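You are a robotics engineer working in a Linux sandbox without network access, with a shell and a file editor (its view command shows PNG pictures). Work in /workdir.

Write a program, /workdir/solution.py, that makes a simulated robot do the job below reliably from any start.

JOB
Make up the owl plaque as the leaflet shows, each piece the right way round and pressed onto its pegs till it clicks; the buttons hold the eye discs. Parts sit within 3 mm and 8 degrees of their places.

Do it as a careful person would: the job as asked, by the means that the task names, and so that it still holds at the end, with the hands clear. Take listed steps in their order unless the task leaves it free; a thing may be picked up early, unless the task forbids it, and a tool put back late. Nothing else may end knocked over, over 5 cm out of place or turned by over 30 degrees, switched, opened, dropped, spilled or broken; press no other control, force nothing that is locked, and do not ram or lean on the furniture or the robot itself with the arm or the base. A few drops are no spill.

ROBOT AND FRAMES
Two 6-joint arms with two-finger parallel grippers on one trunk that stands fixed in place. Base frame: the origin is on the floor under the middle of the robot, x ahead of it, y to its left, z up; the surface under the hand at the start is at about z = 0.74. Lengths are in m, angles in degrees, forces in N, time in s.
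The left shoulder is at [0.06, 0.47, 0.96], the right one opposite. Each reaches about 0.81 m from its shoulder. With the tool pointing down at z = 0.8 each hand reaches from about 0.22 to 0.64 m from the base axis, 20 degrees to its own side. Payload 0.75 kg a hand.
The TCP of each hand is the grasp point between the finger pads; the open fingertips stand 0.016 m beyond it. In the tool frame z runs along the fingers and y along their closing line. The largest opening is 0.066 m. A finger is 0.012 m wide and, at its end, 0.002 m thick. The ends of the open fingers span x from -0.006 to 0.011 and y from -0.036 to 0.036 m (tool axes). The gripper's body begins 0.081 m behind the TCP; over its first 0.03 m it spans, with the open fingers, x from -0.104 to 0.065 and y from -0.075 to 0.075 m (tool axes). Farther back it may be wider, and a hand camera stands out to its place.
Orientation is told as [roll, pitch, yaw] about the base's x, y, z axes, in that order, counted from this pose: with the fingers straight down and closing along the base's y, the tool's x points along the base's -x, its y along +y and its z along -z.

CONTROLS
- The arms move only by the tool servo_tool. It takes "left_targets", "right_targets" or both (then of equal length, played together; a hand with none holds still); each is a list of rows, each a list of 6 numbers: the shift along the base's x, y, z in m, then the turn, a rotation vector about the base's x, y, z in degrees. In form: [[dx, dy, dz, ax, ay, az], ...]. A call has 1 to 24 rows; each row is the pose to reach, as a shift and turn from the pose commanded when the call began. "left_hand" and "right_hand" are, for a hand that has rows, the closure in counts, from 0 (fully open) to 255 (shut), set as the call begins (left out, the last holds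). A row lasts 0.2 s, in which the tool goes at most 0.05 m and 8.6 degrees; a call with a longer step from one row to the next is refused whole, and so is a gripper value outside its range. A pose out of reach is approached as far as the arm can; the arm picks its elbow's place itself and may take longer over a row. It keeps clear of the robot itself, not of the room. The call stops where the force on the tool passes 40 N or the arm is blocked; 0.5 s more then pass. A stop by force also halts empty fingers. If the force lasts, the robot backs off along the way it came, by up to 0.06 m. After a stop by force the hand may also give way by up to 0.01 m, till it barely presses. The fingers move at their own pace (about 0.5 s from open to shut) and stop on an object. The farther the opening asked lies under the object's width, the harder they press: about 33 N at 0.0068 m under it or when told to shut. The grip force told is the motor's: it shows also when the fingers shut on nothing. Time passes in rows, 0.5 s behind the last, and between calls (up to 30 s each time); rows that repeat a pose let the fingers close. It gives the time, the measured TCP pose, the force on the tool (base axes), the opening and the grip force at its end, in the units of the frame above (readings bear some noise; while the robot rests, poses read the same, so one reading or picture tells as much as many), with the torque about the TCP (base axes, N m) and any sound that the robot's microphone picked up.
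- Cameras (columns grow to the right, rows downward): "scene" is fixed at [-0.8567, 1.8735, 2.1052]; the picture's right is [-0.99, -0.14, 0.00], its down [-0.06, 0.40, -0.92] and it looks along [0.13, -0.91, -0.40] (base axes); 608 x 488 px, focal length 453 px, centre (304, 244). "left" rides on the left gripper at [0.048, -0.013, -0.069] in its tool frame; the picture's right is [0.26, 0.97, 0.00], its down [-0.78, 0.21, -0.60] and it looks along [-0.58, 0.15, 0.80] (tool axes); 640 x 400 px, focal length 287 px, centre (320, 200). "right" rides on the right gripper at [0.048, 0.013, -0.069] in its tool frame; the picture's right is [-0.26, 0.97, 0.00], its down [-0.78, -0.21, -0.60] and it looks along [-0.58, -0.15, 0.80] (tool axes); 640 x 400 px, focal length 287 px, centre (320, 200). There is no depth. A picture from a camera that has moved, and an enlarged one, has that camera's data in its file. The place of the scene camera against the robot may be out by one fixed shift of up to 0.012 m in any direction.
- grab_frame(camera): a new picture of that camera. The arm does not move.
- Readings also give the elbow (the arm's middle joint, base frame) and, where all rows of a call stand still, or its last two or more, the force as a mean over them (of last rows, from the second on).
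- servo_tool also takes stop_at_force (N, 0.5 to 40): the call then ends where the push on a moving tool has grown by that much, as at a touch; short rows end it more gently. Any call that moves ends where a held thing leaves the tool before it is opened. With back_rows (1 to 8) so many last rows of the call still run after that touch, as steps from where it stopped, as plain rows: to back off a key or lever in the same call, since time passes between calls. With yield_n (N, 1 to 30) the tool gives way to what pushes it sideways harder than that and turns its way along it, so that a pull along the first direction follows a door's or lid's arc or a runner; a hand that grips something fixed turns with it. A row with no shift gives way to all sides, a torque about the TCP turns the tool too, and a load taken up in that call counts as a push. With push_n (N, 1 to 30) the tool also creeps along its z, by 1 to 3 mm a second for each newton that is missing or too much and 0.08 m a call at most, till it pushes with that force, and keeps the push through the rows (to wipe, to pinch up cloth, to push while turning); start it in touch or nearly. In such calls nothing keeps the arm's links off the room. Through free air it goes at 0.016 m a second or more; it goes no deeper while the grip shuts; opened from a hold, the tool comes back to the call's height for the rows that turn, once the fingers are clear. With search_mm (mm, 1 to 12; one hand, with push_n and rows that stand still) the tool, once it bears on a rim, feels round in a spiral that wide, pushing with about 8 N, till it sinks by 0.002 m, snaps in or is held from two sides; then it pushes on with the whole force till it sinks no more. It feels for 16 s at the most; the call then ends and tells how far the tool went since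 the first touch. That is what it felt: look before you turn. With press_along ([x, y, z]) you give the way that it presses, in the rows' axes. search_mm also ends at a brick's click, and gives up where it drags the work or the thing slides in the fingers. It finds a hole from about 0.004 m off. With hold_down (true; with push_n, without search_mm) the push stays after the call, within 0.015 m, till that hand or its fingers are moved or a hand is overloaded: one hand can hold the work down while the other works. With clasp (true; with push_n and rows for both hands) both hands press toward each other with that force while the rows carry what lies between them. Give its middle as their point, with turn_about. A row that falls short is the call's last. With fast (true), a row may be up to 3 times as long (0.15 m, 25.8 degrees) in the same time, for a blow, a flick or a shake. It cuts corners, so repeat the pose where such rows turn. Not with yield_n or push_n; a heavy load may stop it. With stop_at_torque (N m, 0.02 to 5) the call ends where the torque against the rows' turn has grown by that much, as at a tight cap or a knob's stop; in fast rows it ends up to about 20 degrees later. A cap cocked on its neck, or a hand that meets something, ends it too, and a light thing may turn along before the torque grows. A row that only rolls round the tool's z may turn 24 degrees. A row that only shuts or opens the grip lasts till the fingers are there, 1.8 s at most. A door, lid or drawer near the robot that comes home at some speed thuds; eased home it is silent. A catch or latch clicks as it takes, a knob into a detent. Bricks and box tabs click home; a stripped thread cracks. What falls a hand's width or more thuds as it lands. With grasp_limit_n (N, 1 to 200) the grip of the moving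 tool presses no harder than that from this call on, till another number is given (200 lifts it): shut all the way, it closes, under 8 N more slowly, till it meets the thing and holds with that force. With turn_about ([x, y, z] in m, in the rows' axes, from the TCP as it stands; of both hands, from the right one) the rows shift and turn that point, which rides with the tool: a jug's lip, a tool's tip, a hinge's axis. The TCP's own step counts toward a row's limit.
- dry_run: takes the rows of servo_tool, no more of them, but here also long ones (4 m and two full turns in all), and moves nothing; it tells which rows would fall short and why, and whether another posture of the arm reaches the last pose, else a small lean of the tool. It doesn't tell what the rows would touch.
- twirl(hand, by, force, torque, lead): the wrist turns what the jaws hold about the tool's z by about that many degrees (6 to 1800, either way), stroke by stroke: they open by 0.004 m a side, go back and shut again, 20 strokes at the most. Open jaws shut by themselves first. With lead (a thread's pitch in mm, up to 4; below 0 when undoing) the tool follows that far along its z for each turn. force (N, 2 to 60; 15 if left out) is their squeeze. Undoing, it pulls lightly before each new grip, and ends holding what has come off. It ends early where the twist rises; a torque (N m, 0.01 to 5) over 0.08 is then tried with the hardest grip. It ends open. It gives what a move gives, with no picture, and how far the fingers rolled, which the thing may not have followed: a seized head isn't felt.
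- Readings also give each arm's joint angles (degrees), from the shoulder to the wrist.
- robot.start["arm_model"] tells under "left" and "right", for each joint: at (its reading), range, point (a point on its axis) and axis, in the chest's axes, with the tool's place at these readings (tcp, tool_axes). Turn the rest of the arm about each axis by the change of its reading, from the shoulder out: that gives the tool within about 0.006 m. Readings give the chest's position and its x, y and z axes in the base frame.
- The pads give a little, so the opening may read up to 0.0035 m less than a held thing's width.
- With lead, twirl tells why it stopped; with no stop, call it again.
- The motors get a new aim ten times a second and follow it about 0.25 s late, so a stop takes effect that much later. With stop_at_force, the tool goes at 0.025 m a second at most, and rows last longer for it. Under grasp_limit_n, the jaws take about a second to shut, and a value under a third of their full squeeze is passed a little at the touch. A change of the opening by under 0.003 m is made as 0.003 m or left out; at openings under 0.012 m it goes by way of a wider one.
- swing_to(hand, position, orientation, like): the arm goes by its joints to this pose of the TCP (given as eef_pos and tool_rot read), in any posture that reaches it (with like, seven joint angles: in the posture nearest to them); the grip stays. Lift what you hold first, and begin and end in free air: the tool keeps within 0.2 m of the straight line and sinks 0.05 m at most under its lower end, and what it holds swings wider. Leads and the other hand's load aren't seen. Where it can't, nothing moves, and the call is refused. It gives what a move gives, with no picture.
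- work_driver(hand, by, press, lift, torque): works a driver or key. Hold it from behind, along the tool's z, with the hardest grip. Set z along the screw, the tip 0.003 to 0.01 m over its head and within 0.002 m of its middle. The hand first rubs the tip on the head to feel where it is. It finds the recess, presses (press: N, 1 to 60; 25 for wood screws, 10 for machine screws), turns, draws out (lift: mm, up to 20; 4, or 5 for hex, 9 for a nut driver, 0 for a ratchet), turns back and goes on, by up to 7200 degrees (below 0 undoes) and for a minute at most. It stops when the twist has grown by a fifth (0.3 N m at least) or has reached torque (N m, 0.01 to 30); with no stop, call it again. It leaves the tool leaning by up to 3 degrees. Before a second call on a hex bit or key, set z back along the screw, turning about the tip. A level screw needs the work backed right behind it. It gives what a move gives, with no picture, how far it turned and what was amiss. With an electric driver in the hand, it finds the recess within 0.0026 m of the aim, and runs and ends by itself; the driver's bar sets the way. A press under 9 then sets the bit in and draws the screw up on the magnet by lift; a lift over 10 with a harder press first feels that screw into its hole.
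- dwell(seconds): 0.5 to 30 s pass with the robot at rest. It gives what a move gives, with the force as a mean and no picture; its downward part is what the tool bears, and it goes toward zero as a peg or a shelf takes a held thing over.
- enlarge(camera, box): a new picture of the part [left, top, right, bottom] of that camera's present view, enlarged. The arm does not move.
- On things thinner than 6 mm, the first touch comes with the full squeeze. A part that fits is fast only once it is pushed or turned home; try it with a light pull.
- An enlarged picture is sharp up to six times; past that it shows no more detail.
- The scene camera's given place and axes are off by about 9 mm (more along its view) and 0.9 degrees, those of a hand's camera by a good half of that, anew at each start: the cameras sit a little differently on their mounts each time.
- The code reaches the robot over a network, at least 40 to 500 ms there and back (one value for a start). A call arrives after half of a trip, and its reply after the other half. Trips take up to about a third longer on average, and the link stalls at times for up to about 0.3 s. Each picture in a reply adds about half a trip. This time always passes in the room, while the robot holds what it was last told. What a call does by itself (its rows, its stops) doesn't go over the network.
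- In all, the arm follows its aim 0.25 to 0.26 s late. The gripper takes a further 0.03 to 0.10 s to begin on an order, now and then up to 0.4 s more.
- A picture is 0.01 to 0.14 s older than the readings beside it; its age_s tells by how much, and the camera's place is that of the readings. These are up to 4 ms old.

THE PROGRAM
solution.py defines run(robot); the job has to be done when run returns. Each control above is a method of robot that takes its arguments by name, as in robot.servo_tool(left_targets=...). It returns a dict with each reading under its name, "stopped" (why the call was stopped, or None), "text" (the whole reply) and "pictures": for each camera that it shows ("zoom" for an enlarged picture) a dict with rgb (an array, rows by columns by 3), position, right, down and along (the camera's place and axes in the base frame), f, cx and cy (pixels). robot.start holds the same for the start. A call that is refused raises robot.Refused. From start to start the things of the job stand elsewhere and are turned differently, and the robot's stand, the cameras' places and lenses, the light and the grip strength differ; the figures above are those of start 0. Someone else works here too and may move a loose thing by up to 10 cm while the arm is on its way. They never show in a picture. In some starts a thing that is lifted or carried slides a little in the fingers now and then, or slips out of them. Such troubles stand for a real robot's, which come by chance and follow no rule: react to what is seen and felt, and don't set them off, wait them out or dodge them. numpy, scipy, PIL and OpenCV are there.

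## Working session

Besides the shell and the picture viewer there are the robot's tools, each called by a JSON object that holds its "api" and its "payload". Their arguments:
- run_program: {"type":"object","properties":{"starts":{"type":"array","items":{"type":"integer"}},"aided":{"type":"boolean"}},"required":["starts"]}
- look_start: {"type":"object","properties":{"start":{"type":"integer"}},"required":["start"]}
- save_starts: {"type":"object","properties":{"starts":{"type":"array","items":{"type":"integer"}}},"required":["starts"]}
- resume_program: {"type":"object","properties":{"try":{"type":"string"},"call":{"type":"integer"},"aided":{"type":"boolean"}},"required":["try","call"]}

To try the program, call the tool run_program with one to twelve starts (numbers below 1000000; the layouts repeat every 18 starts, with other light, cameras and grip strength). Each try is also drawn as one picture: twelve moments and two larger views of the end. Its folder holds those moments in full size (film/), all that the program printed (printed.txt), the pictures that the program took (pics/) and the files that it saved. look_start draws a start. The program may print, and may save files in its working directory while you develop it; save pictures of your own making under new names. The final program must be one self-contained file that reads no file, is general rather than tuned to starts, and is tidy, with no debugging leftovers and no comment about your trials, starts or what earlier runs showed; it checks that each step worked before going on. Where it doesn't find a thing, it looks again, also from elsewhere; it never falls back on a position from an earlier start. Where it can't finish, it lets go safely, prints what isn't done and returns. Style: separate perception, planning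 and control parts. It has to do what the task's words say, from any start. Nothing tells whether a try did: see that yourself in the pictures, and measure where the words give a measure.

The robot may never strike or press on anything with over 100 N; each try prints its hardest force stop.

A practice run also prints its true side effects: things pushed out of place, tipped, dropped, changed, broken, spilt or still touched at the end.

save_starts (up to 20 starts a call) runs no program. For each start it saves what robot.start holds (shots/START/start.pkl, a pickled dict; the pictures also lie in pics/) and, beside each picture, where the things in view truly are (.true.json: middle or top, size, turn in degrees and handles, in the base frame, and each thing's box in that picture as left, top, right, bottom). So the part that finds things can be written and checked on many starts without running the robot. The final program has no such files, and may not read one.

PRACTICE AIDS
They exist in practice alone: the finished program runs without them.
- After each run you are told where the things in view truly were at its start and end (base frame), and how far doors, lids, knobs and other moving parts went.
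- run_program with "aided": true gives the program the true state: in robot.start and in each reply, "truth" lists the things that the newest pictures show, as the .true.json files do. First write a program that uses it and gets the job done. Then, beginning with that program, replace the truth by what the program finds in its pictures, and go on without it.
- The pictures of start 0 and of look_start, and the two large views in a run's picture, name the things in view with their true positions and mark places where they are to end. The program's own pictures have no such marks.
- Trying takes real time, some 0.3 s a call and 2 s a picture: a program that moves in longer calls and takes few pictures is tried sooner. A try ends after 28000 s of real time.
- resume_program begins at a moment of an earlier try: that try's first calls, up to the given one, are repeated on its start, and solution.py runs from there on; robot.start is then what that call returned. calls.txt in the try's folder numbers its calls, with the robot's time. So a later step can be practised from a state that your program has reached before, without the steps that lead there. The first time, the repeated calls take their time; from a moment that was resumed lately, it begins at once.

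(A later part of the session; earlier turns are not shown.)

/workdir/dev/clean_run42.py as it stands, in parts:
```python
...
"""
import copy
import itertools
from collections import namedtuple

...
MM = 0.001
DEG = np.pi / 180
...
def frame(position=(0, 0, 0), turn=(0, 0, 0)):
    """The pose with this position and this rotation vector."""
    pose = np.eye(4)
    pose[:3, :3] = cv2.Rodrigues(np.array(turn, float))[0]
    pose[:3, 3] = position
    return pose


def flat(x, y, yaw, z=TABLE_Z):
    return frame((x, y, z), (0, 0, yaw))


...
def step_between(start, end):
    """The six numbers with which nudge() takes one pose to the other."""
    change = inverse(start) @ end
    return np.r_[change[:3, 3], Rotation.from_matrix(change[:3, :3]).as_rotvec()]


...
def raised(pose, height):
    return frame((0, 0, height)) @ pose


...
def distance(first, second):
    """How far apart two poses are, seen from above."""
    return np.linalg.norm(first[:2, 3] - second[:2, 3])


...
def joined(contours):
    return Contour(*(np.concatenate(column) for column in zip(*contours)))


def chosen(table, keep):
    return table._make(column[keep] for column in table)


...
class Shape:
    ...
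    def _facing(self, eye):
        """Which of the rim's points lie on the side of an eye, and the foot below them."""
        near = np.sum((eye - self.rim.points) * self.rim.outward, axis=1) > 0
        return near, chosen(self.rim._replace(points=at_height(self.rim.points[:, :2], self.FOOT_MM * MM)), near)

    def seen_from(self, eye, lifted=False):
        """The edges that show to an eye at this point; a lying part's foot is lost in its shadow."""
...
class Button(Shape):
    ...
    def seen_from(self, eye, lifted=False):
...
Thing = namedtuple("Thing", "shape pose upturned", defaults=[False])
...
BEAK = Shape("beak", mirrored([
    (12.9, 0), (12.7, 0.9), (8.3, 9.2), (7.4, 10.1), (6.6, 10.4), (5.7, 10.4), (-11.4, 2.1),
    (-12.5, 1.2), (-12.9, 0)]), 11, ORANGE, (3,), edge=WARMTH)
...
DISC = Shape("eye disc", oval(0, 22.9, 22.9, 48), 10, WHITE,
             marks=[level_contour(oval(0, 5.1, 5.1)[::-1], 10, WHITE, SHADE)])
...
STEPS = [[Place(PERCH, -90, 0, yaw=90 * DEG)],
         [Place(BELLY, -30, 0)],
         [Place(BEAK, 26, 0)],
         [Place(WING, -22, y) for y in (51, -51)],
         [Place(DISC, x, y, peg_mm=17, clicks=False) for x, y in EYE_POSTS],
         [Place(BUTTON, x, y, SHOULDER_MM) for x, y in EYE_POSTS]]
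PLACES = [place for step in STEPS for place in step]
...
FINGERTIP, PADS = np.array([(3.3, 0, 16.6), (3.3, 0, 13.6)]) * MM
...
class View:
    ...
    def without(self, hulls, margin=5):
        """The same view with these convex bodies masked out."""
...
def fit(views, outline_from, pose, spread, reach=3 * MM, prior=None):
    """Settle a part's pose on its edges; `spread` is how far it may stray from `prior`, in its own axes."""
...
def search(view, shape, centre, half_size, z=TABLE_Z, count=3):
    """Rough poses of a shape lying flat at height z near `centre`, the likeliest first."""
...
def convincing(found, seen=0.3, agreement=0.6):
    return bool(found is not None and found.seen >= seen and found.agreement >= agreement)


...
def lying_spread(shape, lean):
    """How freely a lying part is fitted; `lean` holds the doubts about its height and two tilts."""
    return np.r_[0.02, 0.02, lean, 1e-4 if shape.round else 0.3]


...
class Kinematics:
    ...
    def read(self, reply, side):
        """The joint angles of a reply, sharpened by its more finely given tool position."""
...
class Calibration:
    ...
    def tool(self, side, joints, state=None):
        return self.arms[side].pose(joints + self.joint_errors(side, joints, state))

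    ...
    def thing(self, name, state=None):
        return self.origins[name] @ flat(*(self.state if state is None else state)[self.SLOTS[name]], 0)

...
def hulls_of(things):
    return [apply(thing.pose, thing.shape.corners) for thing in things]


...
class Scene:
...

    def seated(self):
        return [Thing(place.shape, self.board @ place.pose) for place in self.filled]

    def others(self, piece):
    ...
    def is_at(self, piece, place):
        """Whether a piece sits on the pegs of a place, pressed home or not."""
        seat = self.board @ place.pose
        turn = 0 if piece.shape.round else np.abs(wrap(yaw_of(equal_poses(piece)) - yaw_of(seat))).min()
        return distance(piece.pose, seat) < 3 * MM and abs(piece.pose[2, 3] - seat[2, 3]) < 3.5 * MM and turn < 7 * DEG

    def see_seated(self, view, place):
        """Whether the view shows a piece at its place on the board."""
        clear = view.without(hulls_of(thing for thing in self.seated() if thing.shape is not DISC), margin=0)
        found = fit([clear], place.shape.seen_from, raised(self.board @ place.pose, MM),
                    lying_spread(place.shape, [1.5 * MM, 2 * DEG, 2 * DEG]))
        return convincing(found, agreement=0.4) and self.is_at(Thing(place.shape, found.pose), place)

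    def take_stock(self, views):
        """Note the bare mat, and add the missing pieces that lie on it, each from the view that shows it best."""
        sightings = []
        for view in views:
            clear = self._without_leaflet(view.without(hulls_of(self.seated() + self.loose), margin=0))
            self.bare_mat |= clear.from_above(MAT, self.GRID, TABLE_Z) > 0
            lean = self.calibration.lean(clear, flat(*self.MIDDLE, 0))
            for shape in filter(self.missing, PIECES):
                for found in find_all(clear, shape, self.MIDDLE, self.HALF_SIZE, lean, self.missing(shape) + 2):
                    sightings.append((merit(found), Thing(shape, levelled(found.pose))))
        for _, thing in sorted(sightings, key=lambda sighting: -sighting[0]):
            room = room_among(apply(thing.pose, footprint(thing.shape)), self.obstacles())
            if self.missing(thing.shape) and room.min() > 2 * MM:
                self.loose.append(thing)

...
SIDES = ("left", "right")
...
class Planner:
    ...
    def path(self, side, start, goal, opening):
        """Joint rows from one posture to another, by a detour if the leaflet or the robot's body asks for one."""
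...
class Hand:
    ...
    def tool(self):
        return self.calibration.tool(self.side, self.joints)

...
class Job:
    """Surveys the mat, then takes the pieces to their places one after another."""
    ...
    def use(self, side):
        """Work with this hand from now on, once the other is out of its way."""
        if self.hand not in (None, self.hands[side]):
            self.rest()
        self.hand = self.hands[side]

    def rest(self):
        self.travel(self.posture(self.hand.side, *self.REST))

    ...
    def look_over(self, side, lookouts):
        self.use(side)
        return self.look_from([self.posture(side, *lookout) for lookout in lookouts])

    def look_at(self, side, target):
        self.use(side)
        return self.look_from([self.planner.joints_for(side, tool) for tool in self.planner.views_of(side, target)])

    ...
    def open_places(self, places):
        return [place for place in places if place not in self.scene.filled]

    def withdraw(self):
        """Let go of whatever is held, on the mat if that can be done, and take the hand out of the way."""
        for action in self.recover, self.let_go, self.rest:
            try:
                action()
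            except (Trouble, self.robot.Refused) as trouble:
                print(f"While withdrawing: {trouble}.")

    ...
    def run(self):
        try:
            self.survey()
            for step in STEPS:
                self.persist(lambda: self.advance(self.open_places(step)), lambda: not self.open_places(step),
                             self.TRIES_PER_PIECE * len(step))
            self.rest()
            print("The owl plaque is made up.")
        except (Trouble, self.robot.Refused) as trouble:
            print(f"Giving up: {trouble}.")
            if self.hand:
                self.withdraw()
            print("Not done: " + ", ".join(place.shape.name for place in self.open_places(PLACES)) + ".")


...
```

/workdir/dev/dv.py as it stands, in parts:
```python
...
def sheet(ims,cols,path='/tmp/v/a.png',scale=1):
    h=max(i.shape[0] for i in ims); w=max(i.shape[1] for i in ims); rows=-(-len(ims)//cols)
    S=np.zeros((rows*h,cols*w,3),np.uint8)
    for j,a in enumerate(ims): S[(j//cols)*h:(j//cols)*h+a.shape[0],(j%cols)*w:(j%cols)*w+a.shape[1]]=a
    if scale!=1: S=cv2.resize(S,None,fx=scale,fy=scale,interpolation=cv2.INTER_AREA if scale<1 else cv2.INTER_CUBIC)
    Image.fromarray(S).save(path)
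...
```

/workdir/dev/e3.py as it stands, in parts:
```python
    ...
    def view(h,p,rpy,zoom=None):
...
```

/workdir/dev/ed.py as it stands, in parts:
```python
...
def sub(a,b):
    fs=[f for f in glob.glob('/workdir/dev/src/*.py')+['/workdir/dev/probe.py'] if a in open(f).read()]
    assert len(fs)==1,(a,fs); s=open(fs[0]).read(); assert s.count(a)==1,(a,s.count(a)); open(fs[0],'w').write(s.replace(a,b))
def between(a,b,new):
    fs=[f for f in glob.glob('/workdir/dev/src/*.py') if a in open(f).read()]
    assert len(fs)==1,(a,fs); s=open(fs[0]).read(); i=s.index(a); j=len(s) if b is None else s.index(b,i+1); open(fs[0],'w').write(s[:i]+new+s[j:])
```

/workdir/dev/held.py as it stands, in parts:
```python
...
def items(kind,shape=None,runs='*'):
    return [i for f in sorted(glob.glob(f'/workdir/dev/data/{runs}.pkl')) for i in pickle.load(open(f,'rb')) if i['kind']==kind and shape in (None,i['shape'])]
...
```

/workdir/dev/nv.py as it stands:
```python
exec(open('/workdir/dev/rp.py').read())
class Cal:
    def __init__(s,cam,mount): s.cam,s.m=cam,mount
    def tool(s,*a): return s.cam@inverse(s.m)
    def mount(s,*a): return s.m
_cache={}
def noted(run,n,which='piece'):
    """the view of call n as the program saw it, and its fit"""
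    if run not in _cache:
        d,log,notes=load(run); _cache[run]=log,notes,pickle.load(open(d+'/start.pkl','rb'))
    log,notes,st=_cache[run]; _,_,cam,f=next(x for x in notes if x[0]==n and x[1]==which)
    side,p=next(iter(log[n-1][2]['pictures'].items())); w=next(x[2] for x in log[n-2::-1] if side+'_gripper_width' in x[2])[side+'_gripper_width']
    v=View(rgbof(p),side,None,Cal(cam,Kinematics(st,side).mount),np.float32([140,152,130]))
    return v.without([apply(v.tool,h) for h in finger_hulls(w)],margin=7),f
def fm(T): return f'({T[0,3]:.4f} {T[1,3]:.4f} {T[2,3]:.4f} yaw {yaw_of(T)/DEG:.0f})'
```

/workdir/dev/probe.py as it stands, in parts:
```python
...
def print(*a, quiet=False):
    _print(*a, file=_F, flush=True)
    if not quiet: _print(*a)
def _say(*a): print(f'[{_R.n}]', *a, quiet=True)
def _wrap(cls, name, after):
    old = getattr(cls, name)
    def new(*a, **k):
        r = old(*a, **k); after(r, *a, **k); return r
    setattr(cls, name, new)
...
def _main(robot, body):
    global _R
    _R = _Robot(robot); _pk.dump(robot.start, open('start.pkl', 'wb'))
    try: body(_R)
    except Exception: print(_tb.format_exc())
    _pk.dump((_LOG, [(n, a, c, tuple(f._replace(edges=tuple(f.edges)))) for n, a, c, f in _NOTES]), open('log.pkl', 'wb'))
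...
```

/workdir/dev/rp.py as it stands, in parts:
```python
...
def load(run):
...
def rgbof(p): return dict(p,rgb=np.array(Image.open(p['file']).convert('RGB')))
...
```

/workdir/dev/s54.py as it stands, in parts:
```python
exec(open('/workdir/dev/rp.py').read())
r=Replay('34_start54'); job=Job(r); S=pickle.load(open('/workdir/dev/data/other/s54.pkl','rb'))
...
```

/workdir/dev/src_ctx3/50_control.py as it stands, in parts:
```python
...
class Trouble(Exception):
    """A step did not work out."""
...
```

```bash
cd /workdir && sed -n '/=== MOVE beak/,/=== MOVE wing/p' runs/041_start77/log.txt | cut -c1-260 | head -50; cat dev/rp.py; for s in 92 95; do grep -n -v servo_tool runs/042_start$s/calls.txt | tr '\n' ';' | cut -c1-2600; echo; ls runs/042_start$s/pics/*.png | xargs -n1 basename | tr '\n' ' '; echo; done
```

```text
[201] === MOVE beak left tilt 0 rock 0.0 cost 0.29  clock 292.9
[203] grip 0.0332 -> 0.0329 0.0
[204] piece beak (0.4915 0.2671 0.7400 yaw -178.4 tilt 0.0)  [[-0.15, -0.25]] seen 1.00 agr 0.95 tipz 47.8
[206] piece beak (0.4907 0.2672 0.7400 yaw -178.2 tilt 0.0)  [[-0.28, -0.37]] seen 1.00 agr 0.89 tipz 17.9
[208] piece beak (0.4906 0.2673 0.7400 yaw -178.1 tilt 0.0)  [[-0.4, -0.5]] seen 1.00 agr 0.97 tipz 1.9
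[209] grip 0.0102 -> 0.0182 27.3
[213] held True [-0.96 -0.16  0.03  0.29 -0.7  -1.55] 
[213] board True (0.3199 0.0321 0.7400 yaw 7.9 tilt 0.0) seen 0.43 agr 0.95 tipz 50.5
[215] held True [-0.93 -0.21  0.06  0.15 -0.4  -1.55] 
[215] board True (0.3199 0.0319 0.7400 yaw 7.9 tilt 0.0) seen 0.38 agr 0.94 tipz 25.5
[222] sink to 3.7 off [-1.11  0.96 -3.65  0.43  0.23 -0.17] F [-2.4  4.2  9.5]
[222] THREADED beak bias [ 1.01 -1.25  1.63 -0.45 -0.16  0.17]
[223] grip 0.0272 -> 0.0273 0.7
[225] board True (0.3197 0.0302 0.7400 yaw 7.5 tilt 0.0) seen 0.45 agr 0.89 tipz 47.5
[225] seated beak False
Trying again: the beak is not seen at its place.
[226] grip 0.0343 -> 0.0343 0.1
[229] grip 0.066 -> 0.0661 0.1
[231] board True (0.3194 0.0301 0.7400 yaw 7.6 tilt 0.0) seen 0.57 agr 0.96 tipz 143.8
[234] board True (0.3197 0.0304 0.7400 yaw 7.6 tilt 0.0) seen 0.42 agr 0.94 tipz 84.0
[237] board True (0.3198 0.0304 0.7400 yaw 7.6 tilt 0.0) seen 0.51 agr 0.94 tipz 102.8
[239] board True (0.3199 0.0306 0.7400 yaw 7.6 tilt 0.0) seen 0.50 agr 0.95 tipz 60.6
[239] stock [('wing', '(0.3925 0.3506 0.7400 yaw 173.8 tilt 0.0)'), ('eye disc', '(0.2378 -0.1455 0.7400 yaw -0.0 tilt 0.0)'), ('wing', '(0.4935 -0.2250 0.7400 yaw 97.1 tilt 0.0)'), ('eye button', '(0.4821 -0.0632 0.7400 yaw 0.0 tilt 0.0)'), ('eye disc', '(0.4
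[239] fallen [('wing', '(0.3925 0.3506 0.7400 yaw 173.8 tilt 0.0)'), ('eye disc', '(0.2378 -0.1455 0.7400 yaw -0.0 tilt 0.0)'), ('wing', '(0.4935 -0.2250 0.7400 yaw 97.1 tilt 0.0)'), ('eye button', '(0.4821 -0.0632 0.7400 yaw 0.0 tilt 0.0)'), ('eye disc', '(0.
[239] === MOVE beak left tilt 0 rock 0.0 cost -99.99 PRESS (0.0260 -0.0000 0.0090 yaw -0.0 tilt 0.0) clock None
[240] grip 0.0262 -> 0.0259 0.0
[242] board True (0.3199 0.0305 0.7400 yaw 7.6 tilt 0.0) seen 0.34 agr 0.91 tipz 60.0
[243] grip 0 -> 0.0 25.8
[248] sink to 3.5 off [-0.01  1.   -3.53  0.29  0.07 -0.07] F [0.1 0.3 9.9]
[249] bear 10 moved [ 0.11 -0.01 -0.1  -0.01 -0.08 -0.02] F [-1.7  2.  13.9]
  [250] servo_tool stopped=None ['heard: snap']
[250] bear 13 moved [-0.08  0.36 -1.34  0.17  0.01  0.02] F [-1.1  1.6 17.2]
[251] bear 0 moved [-0.22  0.27 -1.33  0.19  0.04  0.01] F [-0.4 -0.3  5.5]
[252] === MOVE wing right tilt 0 rock 0.0 cost 0.04  clock 373.4
exec(open('/workdir/dev/dv.py').read())
def load(run):
    d=glob.glob(f'/workdir/runs/0{run}' + ('' if 'start' in str(run) else '_*'))[0]; log,notes=pickle.load(open(d+'/log.pkl','rb'))
    files=sorted((f for f in glob.glob(d+'/pics/*.png') if not os.path.basename(f).startswith('000_')),key=lambda f:int(os.path.basename(f).split('_')[0]))
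    k=0; out=[]
    for name,args,rep,pics in log:
        rep=dict(rep); rep['pictures']={}
        for c,p in pics.items():
            rep['pictures'][c]=dict(p,file=files[k]); k+=1
        out.append((name,args,rep))
    return d,out,notes
def rgbof(p): return dict(p,rgb=np.array(Image.open(p['file']).convert('RGB')))
class Replay:
    Refused=RuntimeError
    def __init__(s,run,start=None):
        s.d,s.log,s.notes=load(run); s.n=0
        s.start=pickle.load(open(s.d+'/start.pkl','rb')) if os.path.exists(s.d+'/start.pkl') else pickle.load(open(f'/workdir/shots/{s.d.split("start")[-1]}/start.pkl','rb'))
    def __getattr__(s,name):
        def call(**k):
            n,a,r=s.log[s.n]; assert n==name,(s.n,n,name); s.n+=1
            return dict(r,pictures={c:rgbof(p) for c,p in r['pictures'].items()})
        return call
1:1 1.9 s swing_to;2:2 4.1 s swing_to;4:4 6.9 s grab_frame;6:6 10.5 s grab_frame;8:8 14.9 s grab_frame;11:11 23.0 s grab_frame;13:13 26.0 s grab_frame;15:15 29.6 s grab_frame;17:17 33.6 s grab_frame;20:20 40.6 s grab_frame;23:23 49.7 s grab_frame;25:25 54.6 s grab_frame;30:30 67.6 s grab_frame;33:33 74.1 s grab_frame;36:36 83.1 s grab_frame;38:38 88.0 s grab_frame;43:43 118.0 s grab_frame;47:47 123.0 s grab_frame;51:51 127.3 s grab_frame;56:56 138.8 s grab_frame;58:58 141.0 s grab_frame;68:68 152.2 s grab_frame;80:80 165.9 s grab_frame;82:82 167.9 s grab_frame;94:94 182.6 s grab_frame;115:115 216.9 s grab_frame;119:119 221.1 s grab_frame;121:121 223.0 s grab_frame;125:125 232.0 s grab_frame;127:127 234.1 s grab_frame;139:139 247.4 s grab_frame;149:149 258.8 s grab_frame;151:151 260.7 s grab_frame;164:164 277.3 s grab_frame;181:181 303.7 s grab_frame;183:183 306.2 s grab_frame;186:186 309.2 s grab_frame;190:190 317.7 s grab_frame;192:192 319.5 s grab_frame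;203:203 332.0 s grab_frame;215:215 347.4 s grab_frame;218:218 352.3 s swing_to;221:221 359.7 s grab_frame;224:224 366.5 s grab_frame;227:227 375.5 s grab_frame;229:229 380.1 s grab_frame;235:235 401.6 s grab_frame;251:251 426.6 s grab_frame;255:255 431.4 s grab_frame;259:259 435.7 s grab_frame;264:264 447.0 s grab_frame;266:266 449.0 s grab_frame;276:276 461.5 s grab_frame;295:295 493.7 s grab_frame;298:298 499.0 s swing_to;301:301 504.6 s grab_frame;304:304 511.1 s grab_frame;307:307 520.4 s grab_frame;309:309 525.2 s grab_frame;312:312 534.5 s grab_frame;315:315 538.1 s grab_frame;318:318 541.0 s grab_frame;322:322 549.6 s grab_frame;324:324 551.6 s grab_frame;326:326 553.8 s grab_frame;337:337 568.0 s grab_frame;353:353 591.7 s grab_frame;355:355 594.1 s grab_frame;360:360 599.5 s grab_frame;364:364 607.2 s grab_frame;366:366 609.2 s grab_frame;384:384 631.7 s grab_frame;389:389 645.1 s grab_frame;391:391 647.1 s grab_frame;393:393 649.0 s grab_frame;397:397 656.6 s grab_frame;399:399 658.5 s grab_frame;411:411 671.9 s grab_frame;427:427 691.5 s grab_frame;431:431 712.1 s grab_frame;433:433 714.7 s grab_frame;435:435 716.8 s grab_frame;440:440 729.6 s grab_frame;442:442 731.6 s grab_frame;452:452 743.8 s grab_frame;466:466 768.2 s grab_frame;468:468 770.5 s grab_frame;471:471 773.6 s grab_frame;476:476 784.2 s grab_frame;478:478 786.1 s grab_frame;490:490 799.8 s grab_frame;503:503 815.3 s grab_frame;

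000_left.png 000_right.png 000_scene.png 005_left.png 007_left.png 010_left.png 014_right.png 017_right.png 019_right.png 022_right.png 026_right.png 030_right.png 033_right.png 040_left.png 044_left.png 048_left.png 051_left.png 058_right.png 062_right.png 067_right.png 073_right.png 076_right.png 087_right.png 101_right.png 103_right.png 117_right.png 141_left.png 145_left.png 147_left.png 152_left.png 154_left.png 167_left.png 178_left.png 180_left.png 194_left.png 213_left.png 215_left.png 218_left.png 222_left.png 224_left.png 236_left.png 249_left.png 256_left.png 259_left.png 262_left.png 265_left.png 272_right.png 289_right.png 293_right.png 297_right.png 302_right.png 305_right.png 315_right.png 335_left.png 342_left.png 345_left.png 348_left.png 351_left.png 354_left.png 357_left.png 360_left.png 364_left.png 366_left.png 369_left.png 380_left.png 397_left.png 399_left.png 404_left.png 408_left.png 410_left.png 429_left.png 434_right.png 437_right.png 439_right.png 443_right.png 445_right.png 457_right.png 474_right.png 478_right.png 480_right.png 482_right.png 488_right.png 490_right.png 500_right.png 515_right.png 517_right.png 520_right.png 525_right.png 527_right.png 540_right.png 553_right.png 
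1:1 1.6 s swing_to;2:2 3.5 s swing_to;4:4 5.5 s grab_frame;6:6 8.0 s grab_frame;8:8 11.2 s grab_frame;11:11 17.9 s grab_frame;13:13 19.8 s grab_frame;15:15 22.7 s grab_frame;17:17 25.2 s grab_frame;20:20 30.4 s grab_frame;23:23 37.9 s grab_frame;25:25 41.6 s grab_frame;30:30 52.9 s grab_frame;33:33 58.2 s grab_frame;36:36 65.9 s grab_frame;38:38 69.5 s grab_frame;41:41 89.5 s grab_frame;43:43 91.0 s grab_frame;51:51 102.8 s grab_frame;54:54 108.0 s grab_frame;57:57 115.7 s grab_frame;59:59 119.6 s grab_frame;64:64 130.5 s grab_frame;66:66 131.9 s grab_frame;68:68 133.2 s grab_frame;73:73 143.4 s grab_frame;75:75 144.6 s grab_frame;85:85 151.6 s grab_frame;97:97 160.2 s grab_frame;99:99 161.3 s grab_frame;108:108 167.8 s grab_frame;117:117 174.2 s grab_frame;119:119 175.2 s grab_frame;129:129 183.7 s grab_frame;149:149 210.5 s grab_frame;151:151 211.6 s grab_frame;159:159 222.9 s grab_frame;162:162 228.2 s grab_frame;165:165 235.8 s grab_frame;167:167 239.5 s grab_frame;170:170 243.2 s grab_frame;172:172 244.7 s grab_frame;174:174 245.8 s grab_frame;178:178 251.2 s grab_frame;180:180 252.2 s grab_frame;190:190 260.7 s grab_frame;205:205 277.4 s grab_frame;207:207 278.9 s grab_frame;210:210 280.5 s grab_frame;215:215 289.8 s grab_frame;217:217 290.8 s grab_frame;227:227 299.2 s grab_frame;230:230 302.8 s swing_to;233:233 308.7 s grab_frame;236:236 313.9 s grab_frame;239:239 321.5 s grab_frame;241:241 325.4 s grab_frame;244:244 334.8 s grab_frame;259:259 356.4 s grab_frame;262:262 359.8 s swing_to;265:265 363.7 s grab_frame;268:268 369.0 s grab_frame;271:271 376.6 s grab_frame;273:273 380.5 s grab_frame;276:276 388.9 s grab_frame;278:278 390.4 s grab_frame;281:281 392.1 s grab_frame;285:285 398.6 s grab_frame;287:287 399.6 s grab_frame;297:297 408.2 s grab_frame;315:315 429.8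 s grab_frame;318:318 431.6 s grab_frame;320:320 432.6 s grab_frame;325:325 441.7 s grab_frame;327:327 442.7 s grab_frame;337:337 451.3 s grab_frame;352:352 469.7 s grab_frame;354:354 471.2 s grab_frame;356:356 472.0 s grab_frame;360:360 477.3 s grab_frame;362:362 478.4 s grab_frame;380:380 493.0 s grab_frame;386:386 505.9 s grab_frame;388:388 507.0 s grab_frame;390:390 507.9 s grab_frame;394:394 514.5 s grab_frame;396:396 515.7 s grab_frame;412:412 528.8 s grab_frame;415:415 536.4 s grab_frame;417:417 537.9 s grab_frame;420:420 539.5 s grab_frame;425:425 548.9 s grab_frame;427:427 549.9 s grab_frame;437:437 558.9 s grab_frame;449:449 573.4 s grab_frame;452:452 575.8 s grab_frame;455:455 577.6 s grab_frame;461:461 590.3 s grab_frame;463:463 591.3 s grab_frame;473:473 599.1 s grab_frame;

000_left.png 000_right.png 000_scene.png 005_left.png 007_left.png 010_left.png 014_right.png 016_right.png 018_right.png 021_right.png 025_right.png 029_right.png 031_right.png 038_left.png 042_left.png 046_left.png 049_left.png 053_left.png 055_left.png 065_left.png 069_left.png 073_left.png 075_left.png 081_right.png 084_right.png 086_right.png 092_right.png 094_right.png 105_right.png 118_right.png 120_right.png 130_right.png 140_right.png 142_right.png 153_right.png 175_left.png 177_left.png 186_left.png 190_left.png 193_left.png 196_left.png 199_left.png 201_left.png 203_left.png 207_left.png 210_left.png 220_left.png 236_left.png 238_left.png 242_left.png 247_left.png 249_left.png 260_left.png 266_left.png 270_left.png 273_left.png 275_left.png 279_left.png 295_right.png 301_right.png 304_right.png 308_right.png 310_right.png 313_right.png 315_right.png 318_right.png 323_right.png 325_right.png 335_right.png 354_left.png 357_left.png 359_left.png 365_left.png 367_left.png 377_left.png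 393_left.png 395_left.png 397_left.png 401_left.png 403_left.png 422_left.png 428_right.png 430_right.png 432_right.png 436_right.png 438_right.png 455_right.png 458_right.png 460_right.png 463_right.png 469_right.png 471_right.png 481_right.png 493_right.png 496_right.png 500_right.png 506_right.png 508_right.png 518_right.png 
```

```bash
cd /workdir && python - <<'E'
exec(open('/workdir/dev/rp.py').read())
d,log,notes=load('41_start77')
ims=[rgbof(next(iter(log[224][2]['pictures'].values())))['rgb']]
def rd(s,n): return np.array(Image.open(f'runs/042_start{s}/pics/{n}.png').convert('RGB'))
for s,n in ((92,'236_left'),(92,'249_left'),(92,'335_left'),(95,'260_left'),(95,'295_right')):
    im=rd(s,n).copy(); cv2.putText(im,f'{s} {n}',(5,20),0,.7,(255,255,0),2); ims.append(im)
sheet(ims,2)
E
```

```text
(no output)
```

View /tmp/v/a.png

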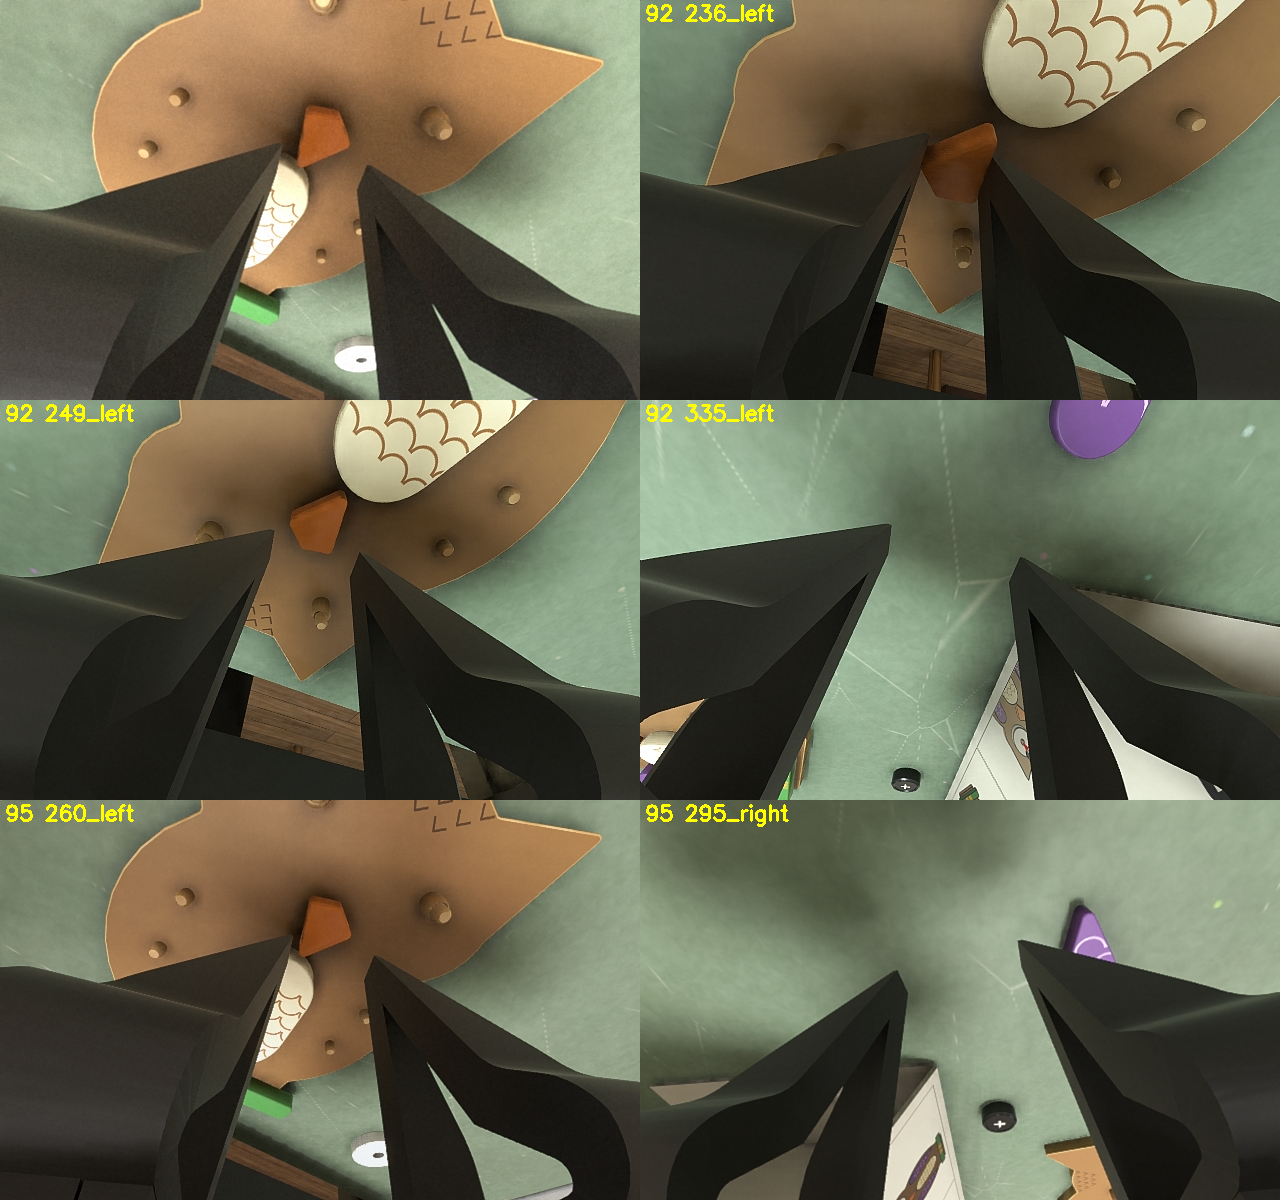

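```bash
cd /workdir && cat > dev/seat.py <<'E'
exec(open('/workdir/dev/nv.py').read())
import re
def cases(runs,name=None):
    for d in sorted(sum((glob.glob(f'/workdir/runs/0{r}_*') for r in runs),[])):
        run=os.path.basename(d)[1:]; L=open(d+'/log.txt').read().splitlines(); 
        for i,l in enumerate(L):
            m=re.match(r'\[(\d+)\] seated (.*) (True|False)',l)
            if m and (name is None or m[2]==name):
                b=re.search(r'board True \((\S+) (\S+) (\S+) yaw (\S+)',L[i-1])
                yield run,int(m[1]),m[2],m[3],flat(float(b[1]),float(b[2]),float(b[4])*DEG)
if __name__=='__main__':
  for run,n,nm,ok,board in cases([38,41],'beak'):
    v,f=noted(run,n,'board'); board=f[0]
    place=STEPS[2][0]
    clear=v.without(hulls_of([Thing(p.shape,board@p.pose) for p in PLACES[:2]]),margin=0)
    found=fit([clear],BEAK.seen_from,raised(board@place.pose,MM),lying_spread(BEAK,[1.5*MM,2*DEG,2*DEG]))
    print(run,n,ok,'seen %.2f agr %.2f'%(found.seen,found.agreement),(step_between(board@place.pose,found.pose)/[MM,MM,MM,DEG,DEG,DEG]).round(1))
E
python dev/seat.py
```

```text
38_start67 167 True seen 0.89 agr 0.77 [ 1.3  0.2  2.6 -0.1  0.8  1.2]
38_start68 158 False seen 1.00 agr 0.87 [ 2.4 -0.4  5.4 -0.1  1.7 -0. ]
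38_start69 222 True seen 1.00 agr 0.97 [-0.3 -0.1  3.  -0.3 -1.6 -1.1]
38_start70 204 True seen 1.00 agr 0.95 [-0.  -0.1  3.3  0.6 -0.9 -0.1]
38_start71 155 True seen 0.80 agr 1.00 [ 0.   0.2  2.3 -0.1 -0.9  0.2]
38_start72 227 True seen 0.78 agr 1.00 [ 0.4 -0.3  1.6  0.8  0.4  1. ]
38_start74 150 True seen 1.00 agr 0.92 [-0.3 -1.1  4.1  1.6 -1.6  0.3]
38_start75 150 True seen 0.93 agr 0.82 [ 1.   0.2  2.1 -0.1  0.3  1. ]
38_start76 149 True seen 0.93 agr 0.96 [-0.7  0.4  3.3 -0.2 -1.6  0.1]
41_start107 154 True seen 0.76 agr 0.98 [ 0.2  0.1  2.2 -0.5 -1.3  0.4]
41_start77 225 False seen 0.96 agr 0.71 [ 1.7  1.1  4.2 -2.   1.8  4.9]
41_start78 199 True seen 1.00 agr 0.82 [-0.   0.1  2.4 -0.1 -1.6 -1.4]
41_start79 194 True seen 0.91 agr 0.96 [ 0.1 -0.1  2.4  0.5 -1.2 -2.2]
41_start80 148 True seen 0.85 agr 0.93 [ 0.4  0.1  2.1 -0.1  0.2  0.2]
41_start81 184 True seen 0.78 agr 0.88 [ 1.7 -0.3  3.2  0.3  1.1 -0.7]
41_start82 167 True seen 0.89 agr 0.93 [ 0.1 -0.2  2.5  0.1 -1.  -3.1]
41_start83 224 True seen 0.80 agr 0.72 [ 0.2 -0.3  2.  -0.3 -0.7 -0.7]
41_start84 208 True seen 1.00 agr 0.93 [-0.2 -0.3  2.6  0.  -1.3  1.1]
41_start89 157 True seen 1.00 agr 0.98 [-0.3  0.3  2.8 -0.3 -1.3  0.1]
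```

```bash
cd /workdir && cat > dev/seat2.py <<'E'
__name__='x'
exec(open('/workdir/dev/seat.py').read())
def sil(eye):
    near,foot=BEAK._facing(eye); return joined([chosen(BEAK.rim,~near),foot])
def both(eye):
    near,foot=BEAK._facing(eye); return joined([BEAK.seen_from(eye),foot])
U=np.array([MM,MM,MM,DEG,DEG,DEG]); R={}
for run,n,nm,ok,board in cases([38,41],'beak'):
    v,f=noted(run,n,'board'); board=f[0]
    place=STEPS[2][0]
    clear=v.without(hulls_of([Thing(p.shape,board@p.pose) for p in PLACES[:2]]),margin=0)
    s=run+' '
    for k,o in dict(now=BEAK.seen_from,lifted=lambda e:BEAK.seen_from(e,True),sil=sil).items():
        found=fit([clear],o,raised(board@place.pose,MM),lying_spread(BEAK,[1.5*MM,2*DEG,2*DEG]))
        st=step_between(board@place.pose,found.pose)/U; R.setdefault(k,[]).append(np.r_[st,found.agreement])
        s+=' | %s agr %.2f %s'%(k,found.agreement,st[[0,1,2,5]].round(1))
    print(s)
for k,r in R.items(): r=np.array(r); print(k,r.mean(0).round(2),r.std(0).round(2))
E
python dev/seat2.py
cat > dev/seat3.py <<'E'
__name__='x'
exec(open('/workdir/dev/seat.py').read())
U=np.array([MM,MM,MM,DEG,DEG,DEG]); R={}
for run,n,nm,ok,board in cases([41]):
    v,f=noted(run,n,'board'); board=f[0]
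    c=[p for p in PLACES if p.shape.name==nm]
    place=min(c,key=lambda p:distance(board@p.pose,v.tool@frame(PADS)))
    before=[p for p in PLACES[:PLACES.index(c[0])] if p.shape is not DISC]
    clear=v.without(hulls_of([Thing(p.shape,board@p.pose) for p in before]),margin=0)
    found=fit([clear],place.shape.seen_from,raised(board@place.pose,MM),lying_spread(place.shape,[1.5*MM,2*DEG,2*DEG]))
    R.setdefault(nm,[]).append(np.r_[step_between(board@place.pose,found.pose)/U,found.agreement])
for k,r in R.items(): r=np.array(r); print(k,len(r),'mean',r.mean(0).round(2),'min',r.min(0).round(2)[[2,6]],'max',np.abs(r).max(0).round(1))
E
python dev/seat3.py
```

```text
38_start67  | now agr 0.77 [1.3 0.2 2.6 1.2] | lifted agr 0.91 [1.  0.1 2.1 1.1] | sil agr 1.00 [0.9 0.1 1.8 1.2]
38_start68  | now agr 0.87 [ 2.4 -0.4  5.4 -0. ] | lifted agr 0.96 [ 0.6 -0.4  1.8  0.1] | sil agr 0.98 [ 0.6 -0.4  1.7  0.1]
38_start69  | now agr 0.97 [-0.3 -0.1  3.  -1.1] | lifted agr 0.98 [ 0.8 -0.1  1.2 -0.1] | sil agr 1.00 [ 0.8 -0.1  0.9  0. ]
38_start70  | now agr 0.95 [-0.  -0.1  3.3 -0.1] | lifted agr 0.99 [ 0.7  0.2  1.1 -0.5] | sil agr 0.99 [ 0.7  0.2  1.1 -0.5]
38_start71  | now agr 1.00 [0.  0.2 2.3 0.2] | lifted agr 0.81 [ 2.3 -1.7 -0.9 -0.5] | sil agr 0.81 [ 2.4 -1.7 -1.  -0.4]
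38_start72  | now agr 1.00 [ 0.4 -0.3  1.6  1. ] | lifted agr 1.00 [ 1.3 -0.5  2.2  1.1] | sil agr 1.00 [ 1.3 -0.5  2.5  1.2]
38_start74  | now agr 0.92 [-0.3 -1.1  4.1  0.3] | lifted agr 0.91 [ 0.2 -0.6  3.1 -0.2] | sil agr 1.00 [ 0.4 -0.5  2.1  0. ]
38_start75  | now agr 0.82 [1.  0.2 2.1 1. ] | lifted agr 0.93 [0.8 0.2 1.8 1.1] | sil agr 1.00 [0.8 0.2 1.6 1.1]
38_start76  | now agr 0.96 [-0.7  0.4  3.3  0.1] | lifted agr 0.88 [0.1 0.3 2.  0. ] | sil agr 0.94 [0.2 0.3 1.7 0.2]
41_start107  | now agr 0.98 [0.2 0.1 2.2 0.4] | lifted agr 0.88 [ 0.6 -0.2  1.5 -0.2] | sil agr 0.86 [ 0.7 -0.3  1.2 -0. ]
41_start77  | now agr 0.71 [1.7 1.1 4.2 4.9] | lifted agr 0.94 [0.7 0.3 1.8 4.1] | sil agr 0.99 [0.7 0.2 1.7 4.3]
41_start78  | now agr 0.82 [-0.   0.1  2.4 -1.4] | lifted agr 0.97 [ 0.7  0.1  1.5 -0.5] | sil agr 1.00 [ 0.7  0.1  1.5 -0.2]
41_start79  | now agr 0.96 [ 0.1 -0.1  2.4 -2.2] | lifted agr 0.97 [ 0.5  0.1  1.6 -1.4] | sil agr 1.00 [ 0.6  0.1  1.4 -1.2]
41_start80  | now agr 0.93 [0.4 0.1 2.1 0.2] | lifted agr 1.00 [0.4 0.1 2.1 0.2] | sil agr 1.00 [0.4 0.1 2.1 0.2]
41_start81  | now agr 0.88 [ 1.7 -0.3  3.2 -0.7] | lifted agr 0.90 [ 1.  -0.2  1.8 -0.8] | sil agr 1.00 [ 1.  -0.2  1.6 -0.7]
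41_start82  | now agr 0.93 [ 0.1 -0.2  2.5 -3.1] | lifted agr 0.90 [ 0.9  0.1  0.4 -2.6] | sil agr 0.94 [ 1.   0.1  0.3 -2.7]
41_start83  | now agr 0.72 [ 0.2 -0.3  2.  -0.7] | lifted agr 0.40 [ 0.7  0.1  1.3 -1.6] | sil agr 0.41 [ 0.9  0.   0.9 -1. ]
41_start84  | now agr 0.93 [-0.2 -0.3  2.6  1.1] | lifted agr 0.96 [ 0.4 -0.2  1.4  1.8] | sil agr 1.00 [ 0.5 -0.1  1.1  1.8]
41_start89  | now agr 0.98 [-0.3  0.3  2.8  0.1] | lifted agr 0.81 [ 0.4  0.3  1.8 -0.6] | sil agr 0.65 [ 1.5 -0.2 -0.3 -0.9]
now [ 0.41 -0.04  2.83 -0.02 -0.47  0.08  0.9 ] [0.79 0.42 0.9  0.67 1.13 1.57 0.09]
lifted [ 0.76 -0.1   1.55  0.08 -0.7   0.03  0.9 ] [0.46 0.45 0.79 1.01 0.79 1.38 0.13]
sil [ 0.86 -0.14  1.26 -0.09 -0.14  0.12  0.92] [0.46 0.44 0.82 0.47 0.17 1.38 0.15]
perch 10 mean [ 0.06 -0.19  1.5  -0.31  0.32 -0.03  0.83] min [0.93 0.74] max [0.4 0.5 2.3 0.8 0.8 0.4 0.9]
belly 10 mean [-0.18 -0.04  1.56 -0.   -0.79  0.08  0.96] min [1.38 0.9 ] max [0.4 0.3 2.3 1.1 1.4 0.6 1. ]
beak 10 mean [ 0.39  0.03  2.62 -0.24 -0.55 -0.12  0.88] min [1.97 0.71] max [1.7 1.1 4.2 2.  1.8 4.9 1. ]
wing 20 mean [ 0.42  0.05  0.75  0.1   0.31 -0.15  0.93] min [0.2  0.85] max [1.5 0.4 1.5 1.1 1.9 1.  1. ]
eye disc 20 mean [ 0.23 -0.05  0.99 -0.13 -0.65  0.    0.96] min [0.41 0.82] max [1.1 1.1 1.5 1.6 1.4 0.  1. ]
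eye button 20 mean [ 0.4   0.2   1.02 -0.13 -0.08  0.    0.92] min [0.24 0.53] max [1.4 0.7 1.5 0.7 1.1 0.  1. ]
```

```bash
cd /workdir && python - <<'E'
exec(open('dev/ed.py').read())
sub('''    def seated(self):
        return [Thing(place.shape, self.board @ place.pose) for place in self.filled]
''','''    def seated(self, but=None):
        return [Thing(place.shape, self.board @ place.pose) for place in self.filled if place is not but]
''')
between('    def see_seated(self, view, place):','    def take_stock(','''    def see_seated(self, view, place):
        """Whether the view shows a piece at its place on the board, by its top alone or with its side."""
        clear = view.without(hulls_of(thing for thing in self.seated(place) if thing.shape is not DISC), margin=0)
        fits = (fit([clear], functools.partial(place.shape.seen_from, lifted=lifted),
                    raised(self.board @ place.pose, MM), lying_spread(place.shape, [1.5 * MM, 2 * DEG, 2 * DEG]))
                for lifted in (False, True))
        return any(convincing(found, agreement=0.4) and self.is_at(Thing(place.shape, found.pose), place)
                   for found in fits)

''')
sub('import copy\nimport itertools','import copy\nimport functools\nimport itertools')
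sub('''    def withdraw(self):
''','''    def review(self):
        """Look the finished plaque over, with the other hand too if need be."""
        unseen = PLACES
        for side in sorted(SIDES, key=lambda side: side != self.hand.side):
            views = self.look_at(side, self.scene.board[:3, 3])
            unseen = [place for place in unseen if not any(self.scene.see_seated(view, place) for view in views)]
            if not unseen:
                return
        self.scene.filled = [place for place in PLACES if place not in unseen]
        raise Trouble("the plaque does not look as it should")

    def withdraw(self):
''')
sub('''            self.rest()
            print("The owl plaque is made up.")''','''            self.review()
            self.rest()
            print("The owl plaque is made up.")''')
sub('''            print("Not done: " + ", ".join(place.shape.name for place in self.open_places(PLACES)) + ".")''',
'''            undone = [place.shape.name for place in self.open_places(PLACES)] + ["final check"]
            print(f"Not done: {', '.join(undone)}.")''')
E
cat > dev/x15.py <<'E'
def _fit_note(r, s, v, p):
    clear = v.without(hulls_of(t for t in s.seated(p) if t.shape is not DISC), margin=0)
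    f = fit([clear], p.shape.seen_from, raised(s.board @ p.pose, MM), lying_spread(p.shape, [1.5 * MM, 2 * DEG, 2 * DEG]))
    _say('   measure', p.shape.name, 'seen %.2f agr %.2f' % (f.seen, f.agreement), step_between(s.board @ p.pose, f.pose) / _UNIT)
_wrap(Scene, 'see_seated', _fit_note)
_wrap(Job, 'review', lambda r, j: _say('REVIEWED'))
def _body(r):
    j = Job(r); j.run()
    j.look_over('right', [(0.30, -j.scene.board[1, 3], 0.95, 0, 10)])
def run(robot): _main(robot, _body)
E
dev/mk.sh dev/x15.py; grep -n "def grip" -A12 dev/src/50_control.py
```

```text
108:    def grip(self, opening):
109-        counts = int(round(255 * np.clip(1 - opening / FULL_OPENING, 0, 1)))
110-        self._send([self.aim] * 4, **{self.side + "_hand": counts})
111-
112-
```

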